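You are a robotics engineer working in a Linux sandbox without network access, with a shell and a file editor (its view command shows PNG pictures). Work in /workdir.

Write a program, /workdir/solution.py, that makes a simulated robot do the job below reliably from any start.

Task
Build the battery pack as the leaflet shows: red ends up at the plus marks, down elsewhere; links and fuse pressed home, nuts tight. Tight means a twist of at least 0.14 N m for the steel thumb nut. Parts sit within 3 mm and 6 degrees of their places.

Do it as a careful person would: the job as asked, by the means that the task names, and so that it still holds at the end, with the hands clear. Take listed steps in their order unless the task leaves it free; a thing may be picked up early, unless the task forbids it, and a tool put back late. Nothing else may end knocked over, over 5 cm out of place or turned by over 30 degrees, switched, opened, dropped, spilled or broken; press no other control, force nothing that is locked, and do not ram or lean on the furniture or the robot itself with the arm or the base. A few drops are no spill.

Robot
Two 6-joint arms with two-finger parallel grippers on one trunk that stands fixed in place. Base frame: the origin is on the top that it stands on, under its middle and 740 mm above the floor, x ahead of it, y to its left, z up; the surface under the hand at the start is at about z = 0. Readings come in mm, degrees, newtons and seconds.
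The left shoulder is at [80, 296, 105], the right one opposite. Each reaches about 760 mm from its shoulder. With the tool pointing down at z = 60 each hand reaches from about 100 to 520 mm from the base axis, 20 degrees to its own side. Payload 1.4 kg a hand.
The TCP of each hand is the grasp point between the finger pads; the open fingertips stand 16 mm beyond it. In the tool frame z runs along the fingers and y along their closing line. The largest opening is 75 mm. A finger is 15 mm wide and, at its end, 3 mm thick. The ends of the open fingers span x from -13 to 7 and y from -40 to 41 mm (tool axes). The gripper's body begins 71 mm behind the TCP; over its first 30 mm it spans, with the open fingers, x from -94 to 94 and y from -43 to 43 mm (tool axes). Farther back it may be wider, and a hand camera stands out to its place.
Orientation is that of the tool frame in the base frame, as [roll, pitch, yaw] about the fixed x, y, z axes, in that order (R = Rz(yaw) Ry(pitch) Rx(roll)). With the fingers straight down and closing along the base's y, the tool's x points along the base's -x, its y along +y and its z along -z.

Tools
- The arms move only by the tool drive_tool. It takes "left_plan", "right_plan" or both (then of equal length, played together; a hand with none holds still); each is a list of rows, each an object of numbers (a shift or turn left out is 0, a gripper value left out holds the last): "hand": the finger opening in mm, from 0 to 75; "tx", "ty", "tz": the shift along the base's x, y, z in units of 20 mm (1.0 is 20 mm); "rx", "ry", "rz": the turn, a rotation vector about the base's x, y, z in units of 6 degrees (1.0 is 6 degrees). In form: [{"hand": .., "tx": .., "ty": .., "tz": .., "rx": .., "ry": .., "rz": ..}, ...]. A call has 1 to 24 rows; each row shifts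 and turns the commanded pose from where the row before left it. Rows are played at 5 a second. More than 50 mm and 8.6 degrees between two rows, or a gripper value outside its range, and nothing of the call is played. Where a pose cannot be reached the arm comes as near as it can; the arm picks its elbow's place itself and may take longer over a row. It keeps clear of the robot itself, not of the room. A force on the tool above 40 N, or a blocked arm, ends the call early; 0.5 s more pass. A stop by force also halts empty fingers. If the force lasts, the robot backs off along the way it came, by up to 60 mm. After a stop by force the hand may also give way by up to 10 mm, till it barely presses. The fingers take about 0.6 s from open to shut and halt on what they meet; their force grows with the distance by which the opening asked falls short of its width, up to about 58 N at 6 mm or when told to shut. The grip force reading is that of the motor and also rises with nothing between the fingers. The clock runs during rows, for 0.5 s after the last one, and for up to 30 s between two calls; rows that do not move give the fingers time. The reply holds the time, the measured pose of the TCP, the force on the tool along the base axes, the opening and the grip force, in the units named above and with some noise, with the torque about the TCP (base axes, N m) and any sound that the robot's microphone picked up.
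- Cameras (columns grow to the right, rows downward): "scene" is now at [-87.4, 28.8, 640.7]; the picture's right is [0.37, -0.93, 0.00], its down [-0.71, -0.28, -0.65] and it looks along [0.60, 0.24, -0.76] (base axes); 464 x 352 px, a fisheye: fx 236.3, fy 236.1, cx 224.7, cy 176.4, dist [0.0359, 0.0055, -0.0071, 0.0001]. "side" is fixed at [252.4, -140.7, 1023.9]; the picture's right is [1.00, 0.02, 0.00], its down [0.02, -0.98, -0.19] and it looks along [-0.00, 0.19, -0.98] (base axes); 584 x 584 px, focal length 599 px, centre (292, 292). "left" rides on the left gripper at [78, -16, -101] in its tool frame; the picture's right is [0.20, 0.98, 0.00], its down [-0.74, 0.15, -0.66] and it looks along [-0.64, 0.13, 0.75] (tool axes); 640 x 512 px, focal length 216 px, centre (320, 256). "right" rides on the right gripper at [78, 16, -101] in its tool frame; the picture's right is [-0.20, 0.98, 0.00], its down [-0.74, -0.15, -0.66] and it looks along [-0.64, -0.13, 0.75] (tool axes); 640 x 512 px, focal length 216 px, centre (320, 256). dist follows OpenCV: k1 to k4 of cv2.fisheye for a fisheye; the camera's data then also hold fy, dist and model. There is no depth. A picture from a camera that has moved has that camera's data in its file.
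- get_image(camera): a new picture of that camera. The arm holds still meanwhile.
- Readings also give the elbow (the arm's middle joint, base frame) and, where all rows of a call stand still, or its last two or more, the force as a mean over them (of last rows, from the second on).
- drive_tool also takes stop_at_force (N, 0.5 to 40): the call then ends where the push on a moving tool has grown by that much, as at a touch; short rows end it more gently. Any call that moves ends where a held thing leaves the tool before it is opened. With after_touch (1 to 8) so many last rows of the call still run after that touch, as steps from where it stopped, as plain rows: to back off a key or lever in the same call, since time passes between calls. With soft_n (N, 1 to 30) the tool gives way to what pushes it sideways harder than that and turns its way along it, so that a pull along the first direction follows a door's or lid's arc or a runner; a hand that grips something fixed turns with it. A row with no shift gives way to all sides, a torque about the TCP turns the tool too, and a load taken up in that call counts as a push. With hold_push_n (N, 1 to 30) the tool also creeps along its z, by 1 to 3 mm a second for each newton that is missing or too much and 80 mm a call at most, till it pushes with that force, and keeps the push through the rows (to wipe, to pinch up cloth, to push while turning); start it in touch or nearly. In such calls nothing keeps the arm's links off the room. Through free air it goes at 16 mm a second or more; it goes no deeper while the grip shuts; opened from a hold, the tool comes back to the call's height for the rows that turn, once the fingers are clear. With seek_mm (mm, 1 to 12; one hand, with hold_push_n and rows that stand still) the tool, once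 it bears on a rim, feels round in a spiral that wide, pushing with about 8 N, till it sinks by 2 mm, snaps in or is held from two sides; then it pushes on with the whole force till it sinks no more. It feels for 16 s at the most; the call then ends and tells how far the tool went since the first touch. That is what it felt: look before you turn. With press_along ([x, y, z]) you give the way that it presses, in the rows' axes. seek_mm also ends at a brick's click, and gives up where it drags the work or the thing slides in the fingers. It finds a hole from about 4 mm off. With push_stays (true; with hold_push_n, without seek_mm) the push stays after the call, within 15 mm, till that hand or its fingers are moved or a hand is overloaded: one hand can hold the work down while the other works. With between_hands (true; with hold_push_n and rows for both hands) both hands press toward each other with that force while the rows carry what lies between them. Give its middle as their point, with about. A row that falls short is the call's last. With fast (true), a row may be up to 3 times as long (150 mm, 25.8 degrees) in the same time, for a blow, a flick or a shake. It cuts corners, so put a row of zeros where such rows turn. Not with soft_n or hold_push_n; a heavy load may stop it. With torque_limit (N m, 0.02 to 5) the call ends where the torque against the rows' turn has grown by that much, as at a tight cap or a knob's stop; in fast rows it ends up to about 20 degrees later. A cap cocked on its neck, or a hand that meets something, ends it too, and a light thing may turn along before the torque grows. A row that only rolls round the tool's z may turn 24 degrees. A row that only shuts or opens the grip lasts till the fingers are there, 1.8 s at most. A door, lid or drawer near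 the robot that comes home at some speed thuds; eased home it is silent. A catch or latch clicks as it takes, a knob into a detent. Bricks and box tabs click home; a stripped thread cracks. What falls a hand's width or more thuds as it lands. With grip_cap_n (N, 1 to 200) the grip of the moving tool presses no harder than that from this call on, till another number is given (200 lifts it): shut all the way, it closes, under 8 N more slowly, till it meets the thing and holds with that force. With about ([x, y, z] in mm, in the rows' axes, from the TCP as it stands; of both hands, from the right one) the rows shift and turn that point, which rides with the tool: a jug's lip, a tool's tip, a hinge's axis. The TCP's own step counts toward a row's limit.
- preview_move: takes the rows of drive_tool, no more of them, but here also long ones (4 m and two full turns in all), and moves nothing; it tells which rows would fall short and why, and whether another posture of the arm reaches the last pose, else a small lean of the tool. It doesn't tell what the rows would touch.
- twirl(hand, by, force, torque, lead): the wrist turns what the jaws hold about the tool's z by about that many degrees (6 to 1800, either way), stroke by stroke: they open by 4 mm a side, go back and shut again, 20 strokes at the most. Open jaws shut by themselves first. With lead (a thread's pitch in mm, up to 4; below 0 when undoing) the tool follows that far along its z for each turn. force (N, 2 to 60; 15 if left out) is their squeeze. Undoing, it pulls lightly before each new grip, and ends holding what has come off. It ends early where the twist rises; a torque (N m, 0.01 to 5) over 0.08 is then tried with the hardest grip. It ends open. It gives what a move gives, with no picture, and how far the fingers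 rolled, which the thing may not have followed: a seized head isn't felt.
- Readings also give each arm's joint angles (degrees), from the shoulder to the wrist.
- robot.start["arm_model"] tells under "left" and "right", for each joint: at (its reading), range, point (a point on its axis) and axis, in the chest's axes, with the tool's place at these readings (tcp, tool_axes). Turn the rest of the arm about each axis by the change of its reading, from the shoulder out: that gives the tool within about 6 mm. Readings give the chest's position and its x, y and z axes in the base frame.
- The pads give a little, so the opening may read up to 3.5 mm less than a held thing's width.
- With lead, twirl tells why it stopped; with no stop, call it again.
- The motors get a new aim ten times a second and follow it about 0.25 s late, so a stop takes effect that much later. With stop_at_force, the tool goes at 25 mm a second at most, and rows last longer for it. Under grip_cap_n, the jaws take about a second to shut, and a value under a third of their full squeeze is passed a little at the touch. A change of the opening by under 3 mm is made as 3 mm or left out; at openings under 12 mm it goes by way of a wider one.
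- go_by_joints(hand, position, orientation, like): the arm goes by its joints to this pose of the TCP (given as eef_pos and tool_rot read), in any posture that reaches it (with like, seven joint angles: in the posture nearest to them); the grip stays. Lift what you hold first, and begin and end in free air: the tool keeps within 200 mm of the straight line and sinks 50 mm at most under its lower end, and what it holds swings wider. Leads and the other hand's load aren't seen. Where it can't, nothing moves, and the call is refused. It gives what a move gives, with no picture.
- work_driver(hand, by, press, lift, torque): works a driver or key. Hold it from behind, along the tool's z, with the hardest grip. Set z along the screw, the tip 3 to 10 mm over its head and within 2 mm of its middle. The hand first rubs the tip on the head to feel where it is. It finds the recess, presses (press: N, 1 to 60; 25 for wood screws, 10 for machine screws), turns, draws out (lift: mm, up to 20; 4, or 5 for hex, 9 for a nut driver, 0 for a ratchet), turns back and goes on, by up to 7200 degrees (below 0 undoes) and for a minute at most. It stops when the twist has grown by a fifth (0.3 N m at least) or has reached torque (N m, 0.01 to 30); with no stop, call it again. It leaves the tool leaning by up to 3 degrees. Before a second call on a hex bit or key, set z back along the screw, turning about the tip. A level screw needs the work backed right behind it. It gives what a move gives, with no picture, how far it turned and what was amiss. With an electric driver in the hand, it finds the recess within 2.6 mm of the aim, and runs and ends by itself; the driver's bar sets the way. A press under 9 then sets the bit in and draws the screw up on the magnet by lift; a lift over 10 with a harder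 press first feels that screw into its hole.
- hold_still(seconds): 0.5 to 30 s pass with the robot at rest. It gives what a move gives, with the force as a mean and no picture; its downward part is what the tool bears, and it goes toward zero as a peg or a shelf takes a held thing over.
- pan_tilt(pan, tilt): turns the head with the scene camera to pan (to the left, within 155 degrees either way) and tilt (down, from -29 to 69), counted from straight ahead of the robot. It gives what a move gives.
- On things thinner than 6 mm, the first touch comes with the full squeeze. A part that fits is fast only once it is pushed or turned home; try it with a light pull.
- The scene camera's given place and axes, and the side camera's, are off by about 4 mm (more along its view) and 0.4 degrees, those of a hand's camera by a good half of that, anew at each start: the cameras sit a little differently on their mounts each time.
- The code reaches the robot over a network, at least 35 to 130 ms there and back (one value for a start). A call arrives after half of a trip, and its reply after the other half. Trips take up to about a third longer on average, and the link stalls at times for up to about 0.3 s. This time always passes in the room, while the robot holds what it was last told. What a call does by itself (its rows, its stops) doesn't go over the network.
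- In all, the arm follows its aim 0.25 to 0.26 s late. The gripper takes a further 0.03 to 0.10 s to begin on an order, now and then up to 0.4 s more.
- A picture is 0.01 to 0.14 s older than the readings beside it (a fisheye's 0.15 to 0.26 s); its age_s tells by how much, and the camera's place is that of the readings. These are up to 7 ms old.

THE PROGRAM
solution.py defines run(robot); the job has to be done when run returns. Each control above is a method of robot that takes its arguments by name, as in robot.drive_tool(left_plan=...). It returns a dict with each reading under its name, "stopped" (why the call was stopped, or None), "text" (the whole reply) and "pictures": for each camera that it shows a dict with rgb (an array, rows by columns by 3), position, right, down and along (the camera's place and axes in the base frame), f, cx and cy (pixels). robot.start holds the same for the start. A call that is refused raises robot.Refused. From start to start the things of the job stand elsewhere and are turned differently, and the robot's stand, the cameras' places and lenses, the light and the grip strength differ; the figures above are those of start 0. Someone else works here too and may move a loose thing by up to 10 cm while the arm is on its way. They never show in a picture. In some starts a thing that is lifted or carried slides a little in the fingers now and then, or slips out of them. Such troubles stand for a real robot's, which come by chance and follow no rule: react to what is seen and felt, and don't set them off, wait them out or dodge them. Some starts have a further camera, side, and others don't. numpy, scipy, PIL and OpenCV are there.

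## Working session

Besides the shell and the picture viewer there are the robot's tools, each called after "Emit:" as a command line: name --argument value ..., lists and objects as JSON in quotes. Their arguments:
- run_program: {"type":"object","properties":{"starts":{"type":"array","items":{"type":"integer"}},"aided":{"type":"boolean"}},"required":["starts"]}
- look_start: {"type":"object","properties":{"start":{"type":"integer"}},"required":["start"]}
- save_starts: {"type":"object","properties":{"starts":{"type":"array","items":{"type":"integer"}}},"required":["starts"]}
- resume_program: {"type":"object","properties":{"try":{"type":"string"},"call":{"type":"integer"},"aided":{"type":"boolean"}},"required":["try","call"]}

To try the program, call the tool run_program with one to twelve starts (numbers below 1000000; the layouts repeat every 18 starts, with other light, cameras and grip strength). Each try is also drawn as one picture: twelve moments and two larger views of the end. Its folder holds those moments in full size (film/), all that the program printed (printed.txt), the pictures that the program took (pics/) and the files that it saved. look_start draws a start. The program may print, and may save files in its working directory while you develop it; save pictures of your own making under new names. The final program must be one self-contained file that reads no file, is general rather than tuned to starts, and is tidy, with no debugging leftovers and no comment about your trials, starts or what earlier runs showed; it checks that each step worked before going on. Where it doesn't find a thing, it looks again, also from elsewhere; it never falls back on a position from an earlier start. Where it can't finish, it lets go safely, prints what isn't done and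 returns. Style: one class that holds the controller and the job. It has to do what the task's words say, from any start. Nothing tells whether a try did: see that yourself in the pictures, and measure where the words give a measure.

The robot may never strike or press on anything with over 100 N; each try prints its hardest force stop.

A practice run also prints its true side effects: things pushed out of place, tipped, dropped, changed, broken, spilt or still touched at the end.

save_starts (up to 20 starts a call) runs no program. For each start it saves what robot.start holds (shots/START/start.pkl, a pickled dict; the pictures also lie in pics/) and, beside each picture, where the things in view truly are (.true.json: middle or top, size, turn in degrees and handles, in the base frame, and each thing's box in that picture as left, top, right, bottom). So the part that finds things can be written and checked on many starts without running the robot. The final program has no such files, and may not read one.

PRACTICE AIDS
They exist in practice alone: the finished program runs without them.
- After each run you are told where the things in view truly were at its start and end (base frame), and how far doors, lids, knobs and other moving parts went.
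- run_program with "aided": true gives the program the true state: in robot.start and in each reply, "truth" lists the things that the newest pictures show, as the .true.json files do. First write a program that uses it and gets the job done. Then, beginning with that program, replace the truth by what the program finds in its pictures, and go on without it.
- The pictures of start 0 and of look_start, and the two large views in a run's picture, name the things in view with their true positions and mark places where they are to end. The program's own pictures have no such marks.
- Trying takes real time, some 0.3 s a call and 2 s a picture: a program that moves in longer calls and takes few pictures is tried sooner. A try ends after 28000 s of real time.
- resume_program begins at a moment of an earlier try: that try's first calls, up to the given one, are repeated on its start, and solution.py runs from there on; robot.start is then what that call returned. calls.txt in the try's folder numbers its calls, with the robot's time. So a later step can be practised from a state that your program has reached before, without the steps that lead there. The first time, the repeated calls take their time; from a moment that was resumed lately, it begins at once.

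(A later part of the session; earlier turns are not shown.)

Emit:
run_program --starts '[55,67,68,69,70,71,72,74,75,76,77,78]' --aided true

```text
start 55: the program ran to its end; ended at 1993 s after 1394 calls; force stops 0; side effects: none; picture: runs/027_start55/film.png
truly, at the start (base frame, mm): light blue lithium cell middle [274.0, 126.0, 43.0], turned 48.0 degrees; light blue lithium cell middle [416.0, 225.0, 33.0], turned 57.0 degrees; light blue lithium cell middle [244.0, 277.0, 33.0], turned 98.0 degrees; light blue lithium cell middle [235.0, 143.0, 43.0], turned -4.0 degrees; light blue lithium cell middle [308.0, 217.0, 43.0], turned -90.0 degrees; light blue lithium cell middle [421.0, 112.0, 33.0], turned -39.0 degrees; light blue lithium cell middle [382.0, 131.0, 43.0], turned 67.0 degrees; light blue lithium cell middle [364.0, 95.0, 43.0], turned -178.0 degrees; white cell holder middle [203.0, -10.0, 22.0], turned -90.0 degrees; black spacer middle [364.0, -185.0, 17.0], turned -90.0 degrees; black spacer middle [327.0, -210.0, 17.0], turned -135.0 degrees; protection board middle [375.0, -10.0, 25.0], turned -90.0 degrees; orange link middle [155.0, -148.0, 13.0], turned -180.0 degrees; orange link middle [338.0, -300.0, 12.0], turned -110.0 degrees; orange link middle [276.0, -323.0, 7.0], turned -56.0 degrees; orange link middle [145.0, -258.0, 12.0], turned -177.0 degrees
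truly, at the end (base frame, mm): light blue lithium cell middle [312.0, 4.0, 50.0], turned 48.0 degrees; light blue lithium cell middle [312.0, -24.0, 50.0], turned 140.0 degrees; light blue lithium cell middle [277.0, -51.0, 50.0], turned 22.0 degrees; light blue lithium cell middle [312.0, -52.0, 50.0], turned -34.0 degrees; light blue lithium cell middle [277.0, 32.0, 50.0], turned -150.0 degrees; light blue lithium cell middle [313.0, 32.0, 50.0], turned 128.0 degrees; light blue lithium cell middle [276.0, -24.0, 50.0], turned 37.0 degrees; light blue lithium cell middle [277.0, 4.0, 50.0], turned 30.0 degrees; white cell holder middle [295.0, -10.0, 78.0], turned -90.0 degrees; black spacer middle [295.0, 62.0, 89.0], turned -31.0 degrees; black spacer middle [295.0, -81.0, 89.0], turned -104.0 degrees; protection board middle [295.0, -10.0, 103.0], turned -90.0 degrees; orange link middle [295.0, -24.0, 84.0], turned -90.0 degrees; orange link middle [295.0, 4.0, 84.0], turned -90.0 degrees; orange link middle [295.0, 32.0, 84.0], turned -90.0 degrees; orange link middle [295.0, -52.0, 84.0], turned 90.0 degrees
calls 1394 pics 420 sim 1993 cpu 214 wait 4250

start 67: the program ran to its end; ended at 1898 s after 1346 calls; force stops 0; side effects: none; picture: runs/027_start67/film.png
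truly, at the start (base frame, mm): light blue lithium cell middle [172.0, 192.0, 9.0], turned 90.0 degrees; light blue lithium cell middle [262.0, 156.0, 43.0], turned 3.0 degrees; light blue lithium cell middle [382.0, 321.0, 33.0], turned 94.0 degrees; light blue lithium cell middle [318.0, 184.0, 43.0], turned 127.0 degrees; light blue lithium cell middle [404.0, 193.0, 43.0], turned 81.0 degrees; light blue lithium cell middle [495.0, 248.0, 9.0], turned -90.0 degrees; light blue lithium cell middle [404.0, 267.0, 43.0], turned -90.0 degrees; light blue lithium cell middle [413.0, 151.0, 43.0], turned 95.0 degrees; white cell holder middle [253.0, 40.0, 22.0], turned -90.0 degrees; black spacer middle [329.0, -146.0, 17.0], turned -24.0 degrees; black spacer middle [392.0, -171.0, 17.0], turned -5.0 degrees; protection board middle [425.0, 40.0, 25.0], turned -90.0 degrees; orange link middle [208.0, -77.0, 14.0], turned 180.0 degrees; orange link middle [279.0, -112.0, 17.0], turned -96.0 degrees; orange link middle [107.0, -96.0, 7.0], turned -124.0 degrees; orange link middle [223.0, -278.0, 7.0], turned 116.0 degrees
truly, at the end (base frame, mm): light blue lithium cell middle [362.0, 83.0, 50.0], turned 123.0 degrees; light blue lithium cell middle [326.0, 27.0, 50.0], turned -12.0 degrees; light blue lithium cell middle [326.0, 55.0, 50.0], turned -99.0 degrees; light blue lithium cell middle [326.0, 83.0, 50.0], turned 125.0 degrees; light blue lithium cell middle [362.0, 55.0, 50.0], turned 54.0 degrees; light blue lithium cell middle [362.0, 27.0, 50.0], turned 149.0 degrees; light blue lithium cell middle [362.0, -1.0, 50.0], turned -136.0 degrees; light blue lithium cell middle [327.0, -1.0, 50.0], turned 166.0 degrees; white cell holder middle [344.0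, 41.0, 78.0], turned -90.0 degrees; black spacer middle [345.0, 113.0, 89.0], turned 19.0 degrees; black spacer middle [345.0, -31.0, 89.0], turned 25.0 degrees; protection board middle [345.0, 41.0, 103.0], turned -90.0 degrees; orange link middle [344.0, 27.0, 84.0], turned -90.0 degrees; orange link middle [344.0, -1.0, 84.0], turned -90.0 degrees; orange link middle [345.0, 55.0, 84.0], turned -90.0 degrees; orange link middle [344.0, 83.0, 84.0], turned -90.0 degrees
calls 1346 pics 392 sim 1898 cpu 199 wait 4152

start 68: the program ran to its end; ended at 1826 s after 1231 calls; force stops 0; side effects: none; picture: runs/027_start68/film.png
truly, at the start (base frame, mm): light blue lithium cell middle [220.0, 320.0, 43.0], turned 168.0 degrees; light blue lithium cell middle [349.0, 455.0, 9.0], turned -180.0 degrees; light blue lithium cell middle [443.0, 383.0, 43.0], turned -177.0 degrees; light blue lithium cell middle [219.0, 454.0, 9.0], turned 180.0 degrees; light blue lithium cell middle [370.0, 266.0, 43.0], turned 68.0 degrees; light blue lithium cell middle [478.0, 94.0, 33.0], turned 79.0 degrees; light blue lithium cell middle [470.0, 230.0, 33.0], turned 28.0 degrees; light blue lithium cell middle [487.0, 278.0, 15.0], turned 97.0 degrees; white cell holder middle [253.0, 140.0, 22.0], turned -90.0 degrees; black spacer middle [340.0, -23.0, 17.0], turned 127.0 degrees; black spacer middle [333.0, 284.0, 17.0], turned 0.0 degrees; protection board middle [425.0, 140.0, 25.0], turned -90.0 degrees; orange link middle [158.0, 40.0, 7.0], turned -144.0 degrees; orange link middle [393.0, -116.0, 17.0], turned 84.0 degrees; orange link middle [206.0, -62.0, 14.0], turned -180.0 degrees; orange link middle [92.0, -95.0, 7.0], turned 179.0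 degrees
truly, at the end (base frame, mm): light blue lithium cell middle [363.0, 153.0, 50.0], turned 94.0 degrees; light blue lithium cell middle [327.0, 154.0, 50.0], turned -30.0 degrees; light blue lithium cell middle [362.0, 97.0, 50.0], turned -12.0 degrees; light blue lithium cell middle [326.0, 98.0, 50.0], turned 81.0 degrees; light blue lithium cell middle [327.0, 126.0, 50.0], turned 37.0 degrees; light blue lithium cell middle [364.0, 181.0, 50.0], turned -146.0 degrees; light blue lithium cell middle [328.0, 182.0, 50.0], turned 12.0 degrees; light blue lithium cell middle [362.0, 125.0, 50.0], turned 143.0 degrees; white cell holder middle [345.0, 140.0, 78.0], turned -91.0 degrees; black spacer middle [344.0, 67.0, 89.0], turned 97.0 degrees; black spacer middle [346.0, 211.0, 89.0], turned -13.0 degrees; protection board middle [345.0, 139.0, 103.0], turned -91.0 degrees; orange link middle [344.0, 126.0, 84.0], turned -91.0 degrees; orange link middle [345.0, 182.0, 84.0], turned -91.0 degrees; orange link middle [344.0, 98.0, 84.0], turned -91.0 degrees; orange link middle [345.0, 154.0, 84.0], turned -91.0 degrees
calls 1231 pics 386 sim 1826 cpu 270 wait 3822

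start 69: the program ran to its end; ended at 2718 s after 1767 calls; force stops 1, the hardest at 41 N; side effects: none; picture: runs/027_start69/film.png
truly, at the start (base frame, mm): light blue lithium cell middle [170.0, 212.0, 9.0], turned -90.0 degrees; light blue lithium cell middle [296.0, 297.0, 43.0], turned -80.0 degrees; light blue lithium cell middle [443.0, 283.0, 43.0], turned -126.0 degrees; light blue lithium cell middle [366.0, 324.0, 33.0], turned 139.0 degrees; light blue lithium cell middle [358.0, 267.0, 43.0], turned -90.0 degrees; light blue lithium cell middle [473.0, 2.0, 33.0], turned -73.0 degrees; light blue lithium cell middle [444.0, 237.0, 43.0], turned 81.0 degrees; light blue lithium cell middle [441.0, 193.0, 43.0], turned -140.0 degrees; white cell holder middle [253.0, 40.0, 22.0], turned -90.0 degrees; black spacer middle [431.0, -122.0, 17.0], turned 49.0 degrees; black spacer middle [403.0, 174.0, 17.0], turned -131.0 degrees; protection board middle [425.0, 40.0, 25.0], turned -90.0 degrees; orange link middle [164.0, -170.0, 7.0], turned -120.0 degrees; orange link middle [329.0, -271.0, 7.0], turned -5.0 degrees; orange link middle [280.0, -140.0, 17.0], turned -173.0 degrees; orange link middle [211.0, -249.0, 12.0], turned -116.0 degrees
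truly, at the end (base frame, mm): light blue lithium cell middle [363.0, 27.0, 50.0], turned -99.0 degrees; light blue lithium cell middle [327.0, 27.0, 50.0], turned -124.0 degrees; light blue lithium cell middle [363.0, 83.0, 50.0], turned -55.0 degrees; light blue lithium cell middle [327.0, -1.0, 50.0], turned -95.0 degrees; light blue lithium cell middle [327.0, 82.0, 50.0], turned -149.0 degrees; light blue lithium cell middle [327.0, 55.0, 50.0], turned -91.0 degrees; light blue lithium cell middle [363.0, 55.0, 50.0], turned 54.0 degrees; light blue lithium cell middle [363.0, -1.0, 50.0], turned -153.0 degrees; white cell holder middle [345.0, 41.0, 78.0], turned -90.0 degrees; black spacer middle [345.0, -31.0, 89.0], turned 67.0 degrees; black spacer middle [345.0, 112.0, 89.0], turned -147.0 degrees; protection board middle [345.0, 40.0, 103.0], turned -90.0 degrees; orange link middle [344.0, -1.0, 84.0], turned 90.0 degrees; orange link middle [345.0, 83.0, 84.0], turned -90.0 degrees; orange link middle [345.0, 55.0, 84.0], turned -90.0 degrees; orange link middle [345.0, 27.0, 84.0], turned -91.0 degrees
calls 1767 pics 611 sim 2718 cpu 353 wait 4624

start 70: the program ran to its end; ended at 1941 s after 1429 calls; force stops 0; side effects: none; picture: runs/027_start70/film.png
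truly, at the start (base frame, mm): light blue lithium cell middle [262.0, 198.0, 43.0], turned 98.0 degrees; light blue lithium cell middle [425.0, 197.0, 43.0], turned -177.0 degrees; light blue lithium cell middle [243.0, 72.0, 43.0], turned 176.0 degrees; light blue lithium cell middle [202.0, 210.0, 33.0], turned 52.0 degrees; light blue lithium cell middle [326.0, 79.0, 43.0], turned 131.0 degrees; light blue lithium cell middle [361.0, -201.0, 43.0], turned -13.0 degrees; light blue lithium cell middle [446.0, 162.0, 43.0], turned -23.0 degrees; light blue lithium cell middle [442.0, 125.0, 43.0], turned 73.0 degrees; white cell holder middle [253.0, -60.0, 22.0], turned -90.0 degrees; black spacer middle [398.0, -196.0, 17.0], turned -135.0 degrees; black spacer middle [436.0, -290.0, 17.0], turned 103.0 degrees; protection board middle [425.0, -60.0, 25.0], turned -90.0 degrees; orange link middle [232.0, -244.0, 17.0], turned -7.0 degrees; orange link middle [343.0, -400.0, 7.0], turned -149.0 degrees; orange link middle [288.0, -230.0, 17.0], turned -28.0 degrees; orange link middle [149.0, -271.0, 7.0], turned 15.0 degrees
truly, at the end (base frame, mm): light blue lithium cell middle [326.0, -101.0, 50.0], turned -22.0 degrees; light blue lithium cell middle [326.0, -45.0, 50.0], turned -109.0 degrees; light blue lithium cell middle [362.0, -101.0, 50.0], turned 146.0 degrees; light blue lithium cell middle [362.0, -17.0, 50.0], turned 39.0 degrees; light blue lithium cell middle [326.0, -17.0, 50.0], turned 116.0 degrees; light blue lithium cell middle [326.0, -73.0, 50.0], turned 16.0 degrees; light blue lithium cell middle [362.0, -73.0, 50.0], turned 83.0 degrees; light blue lithium cell middle [362.0, -45.0, 50.0], turned 43.0 degrees; white cell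 holder middle [344.0, -59.0, 78.0], turned -90.0 degrees; black spacer middle [345.0, -131.0, 89.0], turned -121.0 degrees; black spacer middle [344.0, 13.0, 89.0], turned 148.0 degrees; protection board middle [345.0, -59.0, 103.0], turned -90.0 degrees; orange link middle [344.0, -17.0, 84.0], turned -90.0 degrees; orange link middle [344.0, -101.0, 84.0], turned 90.0 degrees; orange link middle [344.0, -73.0, 84.0], turned 90.0 degrees; orange link middle [344.0, -45.0, 84.0], turned -90.0 degrees
calls 1429 pics 397 sim 1941 cpu 200 wait 4140

start 71: the program ran to its end; ended at 2128 s after 1487 calls; force stops 0; side effects: none; picture: runs/027_start71/film.png
truly, at the start (base frame, mm): light blue lithium cell middle [233.0, 285.0, 43.0], turned -26.0 degrees; light blue lithium cell middle [239.0, 191.0, 43.0], turned 106.0 degrees; light blue lithium cell middle [384.0, 329.0, 33.0], turned 5.0 degrees; light blue lithium cell middle [456.0, 324.0, 33.0], turned -168.0 degrees; light blue lithium cell middle [404.0, 267.0, 43.0], turned -71.0 degrees; light blue lithium cell middle [354.0, 182.0, 43.0], turned 79.0 degrees; light blue lithium cell middle [395.0, 166.0, 43.0], turned -4.0 degrees; light blue lithium cell middle [477.0, 67.0, 33.0], turned 114.0 degrees; white cell holder middle [253.0, 40.0, 22.0], turned -90.0 degrees; black spacer middle [444.0, 104.0, 17.0], turned 180.0 degrees; black spacer middle [411.0, 115.0, 17.0], turned -133.0 degrees; protection board middle [437.0, -73.0, 22.0], turned 100.0 degrees; orange link middle [399.0, -244.0, 9.0], turned -89.0 degrees; orange link middle [141.0, -61.0, 7.0], turned 37.0 degrees; orange link middle [202.0, -159.0, 7.0], turned 178.0 degrees; orange link middle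 [137.0, -205.0, 7.0], turned -175.0 degrees
truly, at the end (base frame, mm): light blue lithium cell middle [331.0, -3.0, 55.0], turned -31.0 degrees; light blue lithium cell middle [367.0, -1.0, 51.0], turned 81.0 degrees; light blue lithium cell middle [330.0, 54.0, 55.0], turned -10.0 degrees; light blue lithium cell middle [366.0, 27.0, 51.0], turned -99.0 degrees; light blue lithium cell middle [365.0, 55.0, 51.0], turned -126.0 degrees; light blue lithium cell middle [329.0, 82.0, 55.0], turned 65.0 degrees; light blue lithium cell middle [331.0, 25.0, 55.0], turned -32.0 degrees; light blue lithium cell middle [365.0, 83.0, 51.0], turned -99.0 degrees; white cell holder middle [351.0, 40.0, 81.0], turned -88.0 degrees; black spacer middle [346.0, -32.0, 93.0], turned -122.0 degrees; black spacer middle [350.0, 112.0, 92.0], turned -128.0 degrees; protection board middle [438.0, -74.0, 22.0], turned 100.0 degrees; orange link middle [352.0, 54.0, 88.0], turned 93.0 degrees; orange link middle [350.0, 82.0, 87.0], turned -88.0 degrees; orange link middle [353.0, -2.0, 87.0], turned -88.0 degrees; orange link middle [352.0, 26.0, 87.0], turned -88.0 degrees
calls 1487 pics 472 sim 2127 cpu 249 wait 3606

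start 72: the program ran to its end; ended at 1973 s after 1468 calls; force stops 0; side effects: none; picture: runs/027_start72/film.png
truly, at the start (base frame, mm): light blue lithium cell middle [248.0, 354.0, 9.0], turned 0.0 degrees; light blue lithium cell middle [297.0, 353.0, 9.0], turned 0.0 degrees; light blue lithium cell middle [205.0, 243.0, 33.0], turned 61.0 degrees; light blue lithium cell middle [243.0, 194.0, 43.0], turned -179.0 degrees; light blue lithium cell middle [452.0, 193.0, 43.0], turned 124.0 degrees; light blue lithium cell middle [402.0, 182.0, 43.0], turned 166.0 degrees; light blue lithium cell middle [469.0, 86.0, 33.0], turned 169.0 degrees; light blue lithium cell middle [404.0, 223.0, 43.0], turned -90.0 degrees; white cell holder middle [253.0, 40.0, 22.0], turned -90.0 degrees; black spacer middle [472.0, -139.0, 7.0], turned 28.0 degrees; black spacer middle [454.0, -166.0, 17.0], turned -126.0 degrees; protection board middle [426.0, -39.0, 23.0], turned 93.0 degrees; orange link middle [320.0, -187.0, 17.0], turned 177.0 degrees; orange link middle [365.0, -279.0, 7.0], turned 170.0 degrees; orange link middle [78.0, -96.0, 7.0], turned -86.0 degrees; orange link middle [126.0, -213.0, 7.0], turned 177.0 degrees
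truly, at the end (base frame, mm): light blue lithium cell middle [363.0, 26.0, 50.0], turned 168.0 degrees; light blue lithium cell middle [327.0, -2.0, 50.0], turned -163.0 degrees; light blue lithium cell middle [364.0, 81.0, 50.0], turned -2.0 degrees; light blue lithium cell middle [328.0, 82.0, 50.0], turned 122.0 degrees; light blue lithium cell middle [363.0, -2.0, 50.0], turned 108.0 degrees; light blue lithium cell middle [363.0, 54.0, 50.0], turned 136.0 degrees; light blue lithium cell middle [327.0, 53.0, 50.0], turned -169.0 degrees; light blue lithium cell middle [327.0, 26.0, 50.0], turned -121.0 degrees; white cell holder middle [345.0, 40.0, 78.0], turned -91.0 degrees; black spacer middle [346.0, 111.0, 89.0], turned 14.0 degrees; black spacer middle [344.0, -33.0, 89.0], turned -94.0 degrees; protection board middle [345.0, 39.0, 103.0], turned -91.0 degrees; orange link middle [345.0, 54.0, 84.0], turned -90.0 degrees; orange link middle [346.0, 82.0, 84.0], turned -91.0 degrees; orange link middle [345.0, -2.0, 84.0], turned 88.0 degrees; orange link middle [345.0, 26.0, 84.0], turned -90.0 degrees
calls 1468 pics 423 sim 1973 cpu 193 wait 4647

start 74: the program ran to its end; ended at 1234 s after 958 calls; force stops 0; side effects: none; picture: runs/027_start74/film.png
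truly, at the start (base frame, mm): light blue lithium cell middle [157.0, 216.0, 33.0], turned -172.0 degrees; light blue lithium cell middle [324.0, 229.0, 33.0], turned -121.0 degrees; light blue lithium cell middle [168.0, 168.0, 43.0], turned 29.0 degrees; light blue lithium cell middle [174.0, 82.0, 43.0], turned 89.0 degrees; light blue lithium cell middle [431.0, 139.0, 33.0], turned -92.0 degrees; light blue lithium cell middle [321.0, 72.0, 43.0], turned 80.0 degrees; light blue lithium cell middle [388.0, 151.0, 43.0], turned 17.0 degrees; light blue lithium cell middle [428.0, 102.0, 33.0], turned -71.0 degrees; white cell holder middle [203.0, -60.0, 22.0], turned -90.0 degrees; black spacer middle [433.0, -19.0, 7.0], turned -38.0 degrees; black spacer middle [366.0, 50.0, 17.0], turned -167.0 degrees; protection board middle [375.0, -60.0, 25.0], turned -90.0 degrees; orange link middle [66.0, -164.0, 7.0], turned 28.0 degrees; orange link middle [334.0, -383.0, 7.0], turned 177.0 degrees; orange link middle [239.0, -188.0, 17.0], turned -24.0 degrees; steel thumb nut middle [332.0, -260.0, 17.0], turned 150.0 degrees
truly, at the end (base frame, mm): light blue lithium cell middle [277.0, -45.0, 50.0], turned 19.0 degrees; light blue lithium cell middle [278.0, -101.0, 50.0], turned 171.0 degrees; light blue lithium cell middle [314.0, -101.0, 50.0], turned -1.0 degrees; light blue lithium cell middle [277.0, -73.0, 50.0], turned 57.0 degrees; light blue lithium cell middle [313.0, -73.0, 50.0], turned -119.0 degrees; light blue lithium cell middle [313.0, -45.0, 50.0], turned 63.0 degrees; light blue lithium cell middle [277.0, -18.0, 50.0], turned -43.0 degrees; light blue lithium cell middle [314.0, -17.0, 50.0], turned -168.0 degrees; white cell holder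 middle [296.0, -59.0, 78.0], turned -90.0 degrees; black spacer middle [295.0, 13.0, 89.0], turned -39.0 degrees; black spacer middle [366.0, 50.0, 17.0], turned -167.0 degrees; protection board middle [375.0, -60.0, 25.0], turned -90.0 degrees; orange link middle [296.0, -101.0, 85.0], turned -90.0 degrees; orange link middle [296.0, -17.0, 84.0], turned -90.0 degrees; orange link middle [296.0, -45.0, 84.0], turned -90.0 degrees; orange link middle [296.0, -73.0, 84.0], turned -90.0 degrees
calls 958 pics 294 sim 1234 cpu 191 wait 1902

start 75: the program ran to its end; ended at 2054 s after 1438 calls; force stops 0; side effects: none; picture: runs/027_start75/film.png
truly, at the start (base frame, mm): light blue lithium cell middle [224.0, 8.0, 43.0], turned -4.0 degrees; light blue lithium cell middle [312.0, 23.0, 43.0], turned 38.0 degrees; light blue lithium cell middle [222.0, 91.0, 43.0], turned -134.0 degrees; light blue lithium cell middle [241.0, -27.0, 43.0], turned 45.0 degrees; light blue lithium cell middle [358.0, 67.0, 43.0], turned -90.0 degrees; light blue lithium cell middle [333.0, -46.0, 43.0], turned 89.0 degrees; light blue lithium cell middle [367.0, -40.0, 43.0], turned 41.0 degrees; light blue lithium cell middle [443.0, 2.0, 43.0], turned -172.0 degrees; white cell holder middle [253.0, -160.0, 22.0], turned -90.0 degrees; black spacer middle [468.0, -295.0, 7.0], turned -77.0 degrees; black spacer middle [387.0, -373.0, 17.0], turned 79.0 degrees; protection board middle [460.0, -117.0, 16.0], turned -89.0 degrees; orange link middle [287.0, -299.0, 17.0], turned -51.0 degrees; orange link middle [338.0, -440.0, 7.0], turned -93.0 degrees; orange link middle [149.0, -334.0, 7.0], turned 148.0 degrees; orange link middle [217.0, -532.0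, 7.0], turned -130.0 degrees
truly, at the end (base frame, mm): light blue lithium cell middle [362.0, -145.0, 50.0], turned -34.0 degrees; light blue lithium cell middle [326.0, -145.0, 50.0], turned 125.0 degrees; light blue lithium cell middle [327.0, -201.0, 50.0], turned 11.0 degrees; light blue lithium cell middle [327.0, -173.0, 50.0], turned 31.0 degrees; light blue lithium cell middle [362.0, -117.0, 50.0], turned 166.0 degrees; light blue lithium cell middle [326.0, -117.0, 50.0], turned 119.0 degrees; light blue lithium cell middle [362.0, -201.0, 50.0], turned 25.0 degrees; light blue lithium cell middle [362.0, -173.0, 50.0], turned 171.0 degrees; white cell holder middle [344.0, -159.0, 78.0], turned -90.0 degrees; black spacer middle [345.0, -86.0, 89.0], turned -47.0 degrees; black spacer middle [344.0, -230.0, 89.0], turned 106.0 degrees; protection board middle [345.0, -158.0, 103.0], turned -90.0 degrees; orange link middle [344.0, -145.0, 84.0], turned 90.0 degrees; orange link middle [345.0, -117.0, 84.0], turned 90.0 degrees; orange link middle [345.0, -173.0, 84.0], turned 90.0 degrees; orange link middle [345.0, -201.0, 84.0], turned 90.0 degrees
calls 1438 pics 449 sim 2054 cpu 222 wait 4444

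start 76: the program ran to its end; ended at 4 s after 4 calls; force stops 0; side effects: none; picture: runs/027_start76/film.png
truly, at the start (base frame, mm): light blue lithium cell middle [227.0, 229.0, 43.0], turned 35.0 degrees; light blue lithium cell middle [175.0, 186.0, 9.0], turned -90.0 degrees; light blue lithium cell middle [201.0, 297.0, 9.0], turned 23.0 degrees; light blue lithium cell middle [358.0, 255.0, 43.0], turned 172.0 degrees; light blue lithium cell middle [469.0, 177.0, 33.0], turned -169.0 degrees; light blue lithium cell middle [427.0, 123.0, 43.0], turned -159.0 degrees; light blue lithium cell middle [448.0, -123.0, 43.0], turned -46.0 degrees; light blue lithium cell middle [478.0, 124.0, 33.0], turned 174.0 degrees; white cell holder middle [253.0, -10.0, 22.0], turned -90.0 degrees; black spacer middle [476.0, 34.0, 7.0], turned -177.0 degrees; black spacer middle [453.0, -228.0, 17.0], turned 126.0 degrees; protection board middle [425.0, -10.0, 25.0], turned -90.0 degrees; orange link middle [194.0, -186.0, 12.0], turned 180.0 degrees; orange link middle [343.0, -302.0, 9.0], turned -75.0 degrees; orange link middle [318.0, -205.0, 17.0], turned -174.0 degrees; orange link middle [200.0, -269.0, 12.0], turned 180.0 degrees
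truly, at the end (base frame, mm): light blue lithium cell middle [227.0, 229.0, 43.0], turned 35.0 degrees; light blue lithium cell middle [175.0, 186.0, 9.0], turned -90.0 degrees; light blue lithium cell middle [201.0, 297.0, 9.0], turned 23.0 degrees; light blue lithium cell middle [358.0, 255.0, 43.0], turned 172.0 degrees; light blue lithium cell middle [469.0, 177.0, 33.0], turned -169.0 degrees; light blue lithium cell middle [427.0, 123.0, 43.0], turned -159.0 degrees; light blue lithium cell middle [448.0, -123.0, 43.0], turned -46.0 degrees; light blue lithium cell middle [478.0, 124.0, 33.0], turned 174.0 degrees; white cell holder middle [253.0, -10.0, 22.0], turned -90.0 degrees; black spacer middle [476.0, 34.0, 7.0], turned -177.0 degrees; black spacer middle [453.0, -228.0, 17.0], turned 126.0 degrees; protection board middle [425.0, -10.0, 25.0], turned -90.0 degrees; orange link middle [194.0, -186.0, 12.0], turned 180.0 degrees; orange link middle [343.0, -302.0, 9.0], turned -75.0 degrees; orange link middle [318.0, -205.0, 17.0], turned -174.0 degrees; orange link middle [200.0, -269.0, 12.0], turned 180.0 degrees
CRASH D)
    ~~~~~~~~~~~^^^^^^^^^^^^^^
  File "solution.py", line 1672, in travel
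    raise Setback("the %s hand did not get through: %s" % (hand, stopped))
<run_path>.Setback: the left hand did not get through: stopped in row 3 (left hand): the arm was blocked; the commanded pose is now the measured one

calls 4 pics 1 sim 4 cpu 1 wait 4

start 77: the program ran to its end; ended at 1981 s after 1544 calls; force stops 0; side effects: none; picture: runs/027_start77/film.png
truly, at the start (base frame, mm): light blue lithium cell middle [238.0, 202.0, 43.0], turned 165.0 degrees; light blue lithium cell middle [185.0, 241.0, 43.0], turned -123.0 degrees; light blue lithium cell middle [151.0, 290.0, 33.0], turned 13.0 degrees; light blue lithium cell middle [374.0, 376.0, 33.0], turned -177.0 degrees; light blue lithium cell middle [283.0, 201.0, 43.0], turned -141.0 degrees; light blue lithium cell middle [429.0, 291.0, 33.0], turned -80.0 degrees; light blue lithium cell middle [359.0, 203.0, 43.0], turned -174.0 degrees; light blue lithium cell middle [416.0, 211.0, 33.0], turned 120.0 degrees; white cell holder middle [203.0, 90.0, 22.0], turned -90.0 degrees; black spacer middle [380.0, -38.0, 17.0], turned 179.0 degrees; black spacer middle [380.0, -121.0, 17.0], turned 62.0 degrees; protection board middle [375.0, 90.0, 25.0], turned -90.0 degrees; orange link middle [352.0, -252.0, 7.0], turned -10.0 degrees; orange link middle [68.0, -86.0, 7.0], turned -114.0 degrees; orange link middle [185.0, -73.0, 17.0], turned -69.0 degrees; orange link middle [246.0, -200.0, 9.0], turned -105.0 degrees
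truly, at the end (base frame, mm): light blue lithium cell middle [313.0, 104.0, 50.0], turned 149.0 degrees; light blue lithium cell middle [313.0, 132.0, 50.0], turned 79.0 degrees; light blue lithium cell middle [312.0, 76.0, 50.0], turned -147.0 degrees; light blue lithium cell middle [276.0, 48.0, 50.0], turned -103.0 degrees; light blue lithium cell middle [276.0, 131.0, 50.0], turned 130.0 degrees; light blue lithium cell middle [276.0, 104.0, 50.0], turned -173.0 degrees; light blue lithium cell middle [276.0, 76.0, 50.0], turned 156.0 degrees; light blue lithium cell middle [312.0, 48.0, 50.0], turned 90.0 degrees; white cell holder middle [295.0, 90.0, 78.0], turned -90.0 degrees; black spacer middle [295.0, 161.0, 89.0], turned 163.0 degrees; black spacer middle [295.0, 17.0, 89.0], turned 93.0 degrees; protection board middle [295.0, 89.0, 103.0], turned -90.0 degrees; orange link middle [295.0, 76.0, 84.0], turned 90.0 degrees; orange link middle [295.0, 104.0, 84.0], turned -90.0 degrees; orange link middle [295.0, 48.0, 84.0], turned -90.0 degrees; orange link middle [295.0, 132.0, 84.0], turned 90.0 degrees
calls 1544 pics 428 sim 1981 cpu 190 wait 4573

start 78: the program ran to its end; ended at 3087 s after 1888 calls; force stops 0; side effects: none; picture: runs/027_start78/film.png
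truly, at the start (base frame, mm): light blue lithium cell middle [262.0, 54.0, 43.0], turned 93.0 degrees; light blue lithium cell middle [232.0, 184.0, 43.0], turned 123.0 degrees; light blue lithium cell middle [346.0, 251.0, 9.0], turned 180.0 degrees; light blue lithium cell middle [173.0, 114.0, 9.0], turned 90.0 degrees; light blue lithium cell middle [445.0, 104.0, 43.0], turned -55.0 degrees; light blue lithium cell middle [454.0, 158.0, 43.0], turned 21.0 degrees; light blue lithium cell middle [357.0, 167.0, 43.0], turned -177.0 degrees; light blue lithium cell middle [494.0, 53.0, 9.0], turned 92.0 degrees; white cell holder middle [253.0, -60.0, 22.0], turned -90.0 degrees; black spacer middle [378.0, -263.0, 17.0], turned 114.0 degrees; black spacer middle [345.0, -257.0, 17.0], turned 88.0 degrees; protection board middle [465.0, -138.0, 14.0], turned -94.0 degrees; orange link middle [354.0, -323.0, 17.0], turned -86.0 degrees; orange link middle [225.0, -197.0, 17.0], turned 172.0 degrees; orange link middle [283.0, -182.0, 17.0], turned -94.0 degrees; orange link middle [169.0, -331.0, 7.0], turned 13.0 degrees
truly, at the end (base frame, mm): light blue lithium cell middle [341.0, -75.0, 52.0], turned 78.0 degrees; light blue lithium cell middle [376.0, -103.0, 56.0], turned 125.0 degrees; light blue lithium cell middle [341.0, -103.0, 52.0], turned -93.0 degrees; light blue lithium cell middle [341.0, -47.0, 52.0], turned 110.0 degrees; light blue lithium cell middle [377.0, -47.0, 56.0], turned -73.0 degrees; light blue lithium cell middle [377.0, -19.0, 56.0], turned 66.0 degrees; light blue lithium cell middle [341.0, -19.0, 52.0], turned 179.0 degrees; light blue lithium cell middle [377.0, -75.0, 56.0], turned 11.0 degrees; white cell holder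 middle [355.0, -61.0, 82.0], turned -90.0 degrees; black spacer middle [355.0, 11.0, 93.0], turned 142.0 degrees; black spacer middle [354.0, -132.0, 93.0], turned 103.0 degrees; protection board middle [352.0, -61.0, 107.0], turned -90.0 degrees; orange link middle [354.0, -19.0, 88.0], turned -90.0 degrees; orange link middle [354.0, -103.0, 88.0], turned 90.0 degrees; orange link middle [354.0, -47.0, 88.0], turned 90.0 degrees; orange link middle [355.0, -75.0, 88.0], turned 90.0 degrees
calls 1888 pics 671 sim 3087 cpu 414 wait 5087
```

```bash
cd /workdir && ls && wc -l src/*.py && cat mix.json && ls runs | tail -15
```

```text
G.pkl
__pycache__
both.sh
build.py
ck.py
core.py
dev.py
devjob.py
devlog.py
dry.py
ed.py
errs.py
ex.py
fi.py
kin.py
lg.sh
lk.py
lk2.py
mix.json
old
pics
reg.pkl
resume.txt
runs
seg.sh
shots
sm.py
solution.py
src
start0
t10.py
t11.py
t12.py
t13.py
t14.py
t15.py
t16.py
t17.py
t18.py
t19.py
t20.py
t21.py
t22.py
t23.py
t24.py
t25.py
t26.py
t27.py
t28.py
t29.py
t30.py
t31.py
t32.py
t33.py
t34.py
t35.py
t36.py
t37.py
t38.py
t8.py
t9.py
tails
util.py
v
   276 src/a_geom.py
   120 src/b2_things.py
   147 src/b_model.py
   409 src/c2_find.py
   343 src/c_vision.py
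   168 src/d_grips.py
   251 src/e1_motion.py
   163 src/e2_look.py
   204 src/e3_plan.py
   352 src/e4_handle.py
   107 src/e5_job.py
  2540 total
{"*":[4,4,1,4,2,1,2,1],"weak":[72,75,78]}
026_start80
026_start81
026_start82
027_start55
027_start67
027_start68
027_start69
027_start70
027_start71
027_start72
027_start74
027_start75
027_start76
027_start77
027_start78
```

```bash
cd /workdir && for d in runs/027_*; do echo "== $d snaps: $(grep -c 'heard: snap' $d/out.txt) tight: $(grep -c 'tight True' $d/out.txt)"; tail -n 2 $d/out.txt | cut -c1-200; done
```

```text
== runs/027_start55 snaps: 5 tight: 2
   standing 1 right fuse e0.89/66 o0.45 [0.1 -0.0 0.0] 0.1deg 
The battery pack is built.
== runs/027_start67 snaps: 5 tight: 2
   standing 1 right fuse e0.84/66 o0.78 [-0.2 -0.0 -0.1] 0.2deg 
The battery pack is built.
== runs/027_start68 snaps: 5 tight: 2
   standing 1 right fuse e0.93/65 o0.65 FAR [-0.4 -0.1 1.6] 2.1deg 
The battery pack is built.
== runs/027_start69 snaps: 4 tight: 1
Trying anew: a nut had to be looked for again.
Not done: nuts; fuse.
== runs/027_start70 snaps: 5 tight: 2
   standing 1 right fuse e0.89/72 o0.52 FAR [0.1 0.0 1.5] 0.8deg 
The battery pack is built.
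== runs/027_start71 snaps: 4 tight: 0
 detect 11 views 11s sp[-83 -58 14]0.66t
Not done: spacers; board; nuts; fuse.
== runs/027_start72 snaps: 4 tight: 2
   standing 1 right fuse e0.78/67 o0.64 [0.1 -0.0 0.1] 0.2deg 
Not done: fuse.
== runs/027_start74 snaps: 4 tight: 0
Trying anew: the way to the spacer is blocked.
Not done: spacers; board; nuts; fuse.
== runs/027_start75 snaps: 4 tight: 2
   standing 1 right fuse e0.81/34 o0.75 [0.1 -0.0 -0.0] 0.1deg 
Not done: fuse.
== runs/027_start76 snaps: 0 tight: 0
    raise Setback("the %s hand did not get through: %s" % (hand, stopped))
<run_path>.Setback: the left hand did not get through: stopped in row 3 (left hand): the arm was blocked; the commanded pose is now the measured one
== runs/027_start77 snaps: 5 tight: 2
   standing 1 right fuse e0.80/68 o0.39 FAR [0.0 -0.0 1.8] 0.7deg 
The battery pack is built.
== runs/027_start78 snaps: 4 tight: 1
Trying anew: a nut had to be looked for again.
Not done: nuts; fuse.
```

```bash
cd /workdir && python build.py final && wc solution.py && cat build.py && cat src/e5_job.py
```

```text
  2540  17344 138398 solution.py
import glob,sys
core=''.join(open(f).read() for f in sorted(glob.glob('/workdir/src/[a-z]*_*.py'),key=lambda f:(f.split('/')[-1][0],f.split('/')[-1][1]!='_',f)))
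open('/workdir/core.py','w').write(core)
if len(sys.argv)>1: open('/workdir/solution.py','w').write(core+(open(f'/workdir/tails/{sys.argv[1]}.py').read() if sys.argv[1]!='final' else ''))

    # ------------------------------------------------------------ the job

    def prepare(self):
        """Finds the fixture, calibrates both hands and finds the parts."""
        self.find_fixture()
        views = self.survey(20)
        for hand in HANDS:
            self.calibrate(hand, views)
        leaflet = leaflet_in(views)
        self.leaflet, self.surveyed = self.leaflet if leaflet is None else leaflet, True
        self.detect(views, LOOKS)
        self.plus = plus_marks(views, self.scenery() + self.resting())
        self.base = base_shape(self.plus)
        self.stages = self.leaflet_steps()

    def leaflet_steps(self):
        """The steps of the leaflet: a name, a kind of part and the places that it goes to."""
        upright = [shift(x, y, SEAT_FLOOR) for (x, y), plus in zip(SEATS, self.plus) if plus]
        inverted = [shift(x, y, SEAT_FLOOR + 65) @ UPSIDE_DOWN for (x, y), plus in zip(SEATS, self.plus) if not plus]
        stages = [("cells, red end up", "cell", upright), ("cells, red end down", "cell", inverted),
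                  ("cell holder", "holder", [shift(z=SHOULDER)]),
                  ("links", "link", [shift(0, y, SHOULDER + 8) for y in ROWS]),
                  ("spacers", "spacer", [shift(0, y, SHOULDER + 8) for y in STUDS]),
                  ("board", "board", [shift(z=SHOULDER + 22)]),
                  ("nuts", "nut", [shift(0, y, SHOULDER + 23.6) for y in STUDS]),
                  ("fuse", "fuse", [shift(0, FUSE_Y, SHOULDER + 31.6) @ spin(z=90)])]
        return [SimpleNamespace(name=name, kind=kind, goals=[SimpleNamespace(frame=frame, part=None, done=False) for frame in frames])
                for name, kind, frames in stages]

    def advance(self, kind, goals):
        """Makes one move toward filling one of these goals."""
        parts = [part for part in self.parts if part.kind == kind and part.place is None]
        if not parts:
            self.detect(self.survey(20), [kind])
            raise Setback("a %s had to be looked for again" % kind)
        strays = [part for part in parts if distance_to(self.base, part.frame[None, :3, 3] * (1, 1, 0) + 20 * UP)[0] < 5]
        parts = [part for part in parts if part.hand] or strays or parts
        move = self.plan(parts, goals)
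        if move is None:
            raise Lost(parts[0], "no way to handle the %s" % kind)
        try:
            move.act(move)
        except Setback:
            self.barred.append(move.tool)
            raise

    def complete(self, stage):
        """Works at a step of the leaflet; returns whether all its parts are in."""
        patience = 10 + 2 * len(stage.goals)
        for _ in range(4 * patience):
            goals = [goal for goal in stage.goals if goal.part is None]
            if not goals or not patience:
                return not goals
            try:
                self.advance(stage.kind, goals)
            except Setback as trouble:
                print("Trying anew: %s." % trouble)
                patience -= 1
                if isinstance(trouble, Lost) and trouble.part.hand is None:
                    with contextlib.suppress(Setback):
                        self.find_again(trouble.part, goals)
        return False

    def review(self):
        """Looks whether the parts that were put in still stand in their places; those that do not are to do again."""
        views = self.close_views((SHOULDER + 12) * UP, 3)
        for part in [part for part in self.parts if part.place and views]:
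            goal, found = part.place, self.standing(part, part.frame, views)
            if found.count > 60 and not found.right:
                print("Trying anew: a %s is not seen in its place." % part.kind)
                part.place, goal.part, goal.done = None, None, False
                with contextlib.suppress(Setback):
                    self.find_again(part, [goal])

    def finish(self):
        """Puts down what a hand still holds, takes both hands clear and tells what is not done."""
        for hand, arm in self.arms.items():
            with contextlib.suppress(Setback):
                move = arm.part and self.shedding(arm.part)
                if move:
                    self.put_down(move)
        for hand in HANDS:
            with contextlib.suppress(Setback):
                self.park(hand)
        undone = [stage.name for stage in self.stages or self.leaflet_steps() if not all(goal.done for goal in stage.goals)]
        print("Not done: %s." % "; ".join(undone) if undone else "The battery pack is built.")

    def assemble(self):
        for _ in range(2 * len(self.stages)):
            stage = next((stage for stage in self.stages if not all(goal.part for goal in stage.goals)), None)
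            if stage is None or not self.complete(stage):
                break
            if stage.kind == "cell":
                self.review()
        self.finish()

    def build(self):
        try:
            self.prepare()
        except Setback as trouble:
            print("Cannot begin: %s." % trouble)
        self.assemble()


def run(robot):
    PackBuilder(robot).build()
```

Emit:
run_program --starts '[85]'

```text
start 85: the program ran to its end; ended at 1994 s after 1463 calls; force stops 0; side effects: none; picture: runs/028_start85/film.png
truly, at the start (base frame, mm): light blue lithium cell middle [172.0, 192.0, 9.0], turned 90.0 degrees; light blue lithium cell middle [262.0, 156.0, 43.0], turned 3.0 degrees; light blue lithium cell middle [382.0, 321.0, 33.0], turned 94.0 degrees; light blue lithium cell middle [318.0, 184.0, 43.0], turned 127.0 degrees; light blue lithium cell middle [404.0, 193.0, 43.0], turned 81.0 degrees; light blue lithium cell middle [495.0, 248.0, 9.0], turned -90.0 degrees; light blue lithium cell middle [404.0, 267.0, 43.0], turned -90.0 degrees; light blue lithium cell middle [413.0, 151.0, 43.0], turned 95.0 degrees; white cell holder middle [253.0, 40.0, 22.0], turned -90.0 degrees; black spacer middle [329.0, -146.0, 17.0], turned -24.0 degrees; black spacer middle [392.0, -171.0, 17.0], turned -5.0 degrees; protection board middle [425.0, 40.0, 25.0], turned -90.0 degrees; orange link middle [208.0, -77.0, 14.0], turned 180.0 degrees; orange link middle [279.0, -112.0, 17.0], turned -96.0 degrees; orange link middle [107.0, -96.0, 7.0], turned -124.0 degrees; orange link middle [223.0, -278.0, 7.0], turned 116.0 degrees
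truly, at the end (base frame, mm): light blue lithium cell middle [363.0, 82.0, 50.0], turned 49.0 degrees; light blue lithium cell middle [326.0, -1.0, 50.0], turned -166.0 degrees; light blue lithium cell middle [327.0, 55.0, 50.0], turned -50.0 degrees; light blue lithium cell middle [327.0, 83.0, 50.0], turned 83.0 degrees; light blue lithium cell middle [327.0, 27.0, 50.0], turned 53.0 degrees; light blue lithium cell middle [363.0, 26.0, 50.0], turned 55.0 degrees; light blue lithium cell middle [363.0, 54.0, 50.0], turned -149.0 degrees; light blue lithium cell middle [362.0, -2.0, 50.0], turned 94.0 degrees; white cell holder middle [345.0, 41.0, 78.0], turned -90.0 degrees; black spacer middle [345.0, 112.0, 89.0], turned 7.0 degrees; black spacer middle [345.0, -31.0, 89.0], turned 24.0 degrees; protection board middle [345.0, 41.0, 103.0], turned -91.0 degrees; orange link middle [345.0, 55.0, 84.0], turned -90.0 degrees; orange link middle [345.0, -1.0, 84.0], turned 90.0 degrees; orange link middle [346.0, 83.0, 84.0], turned -91.0 degrees; orange link middle [345.0, 27.0, 84.0], turned -90.0 degrees
Trying anew: the cell is not in the left hand.
Trying anew: the link is not where it was.
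Trying anew: the fuse is not where it was.
The battery pack is built.
```

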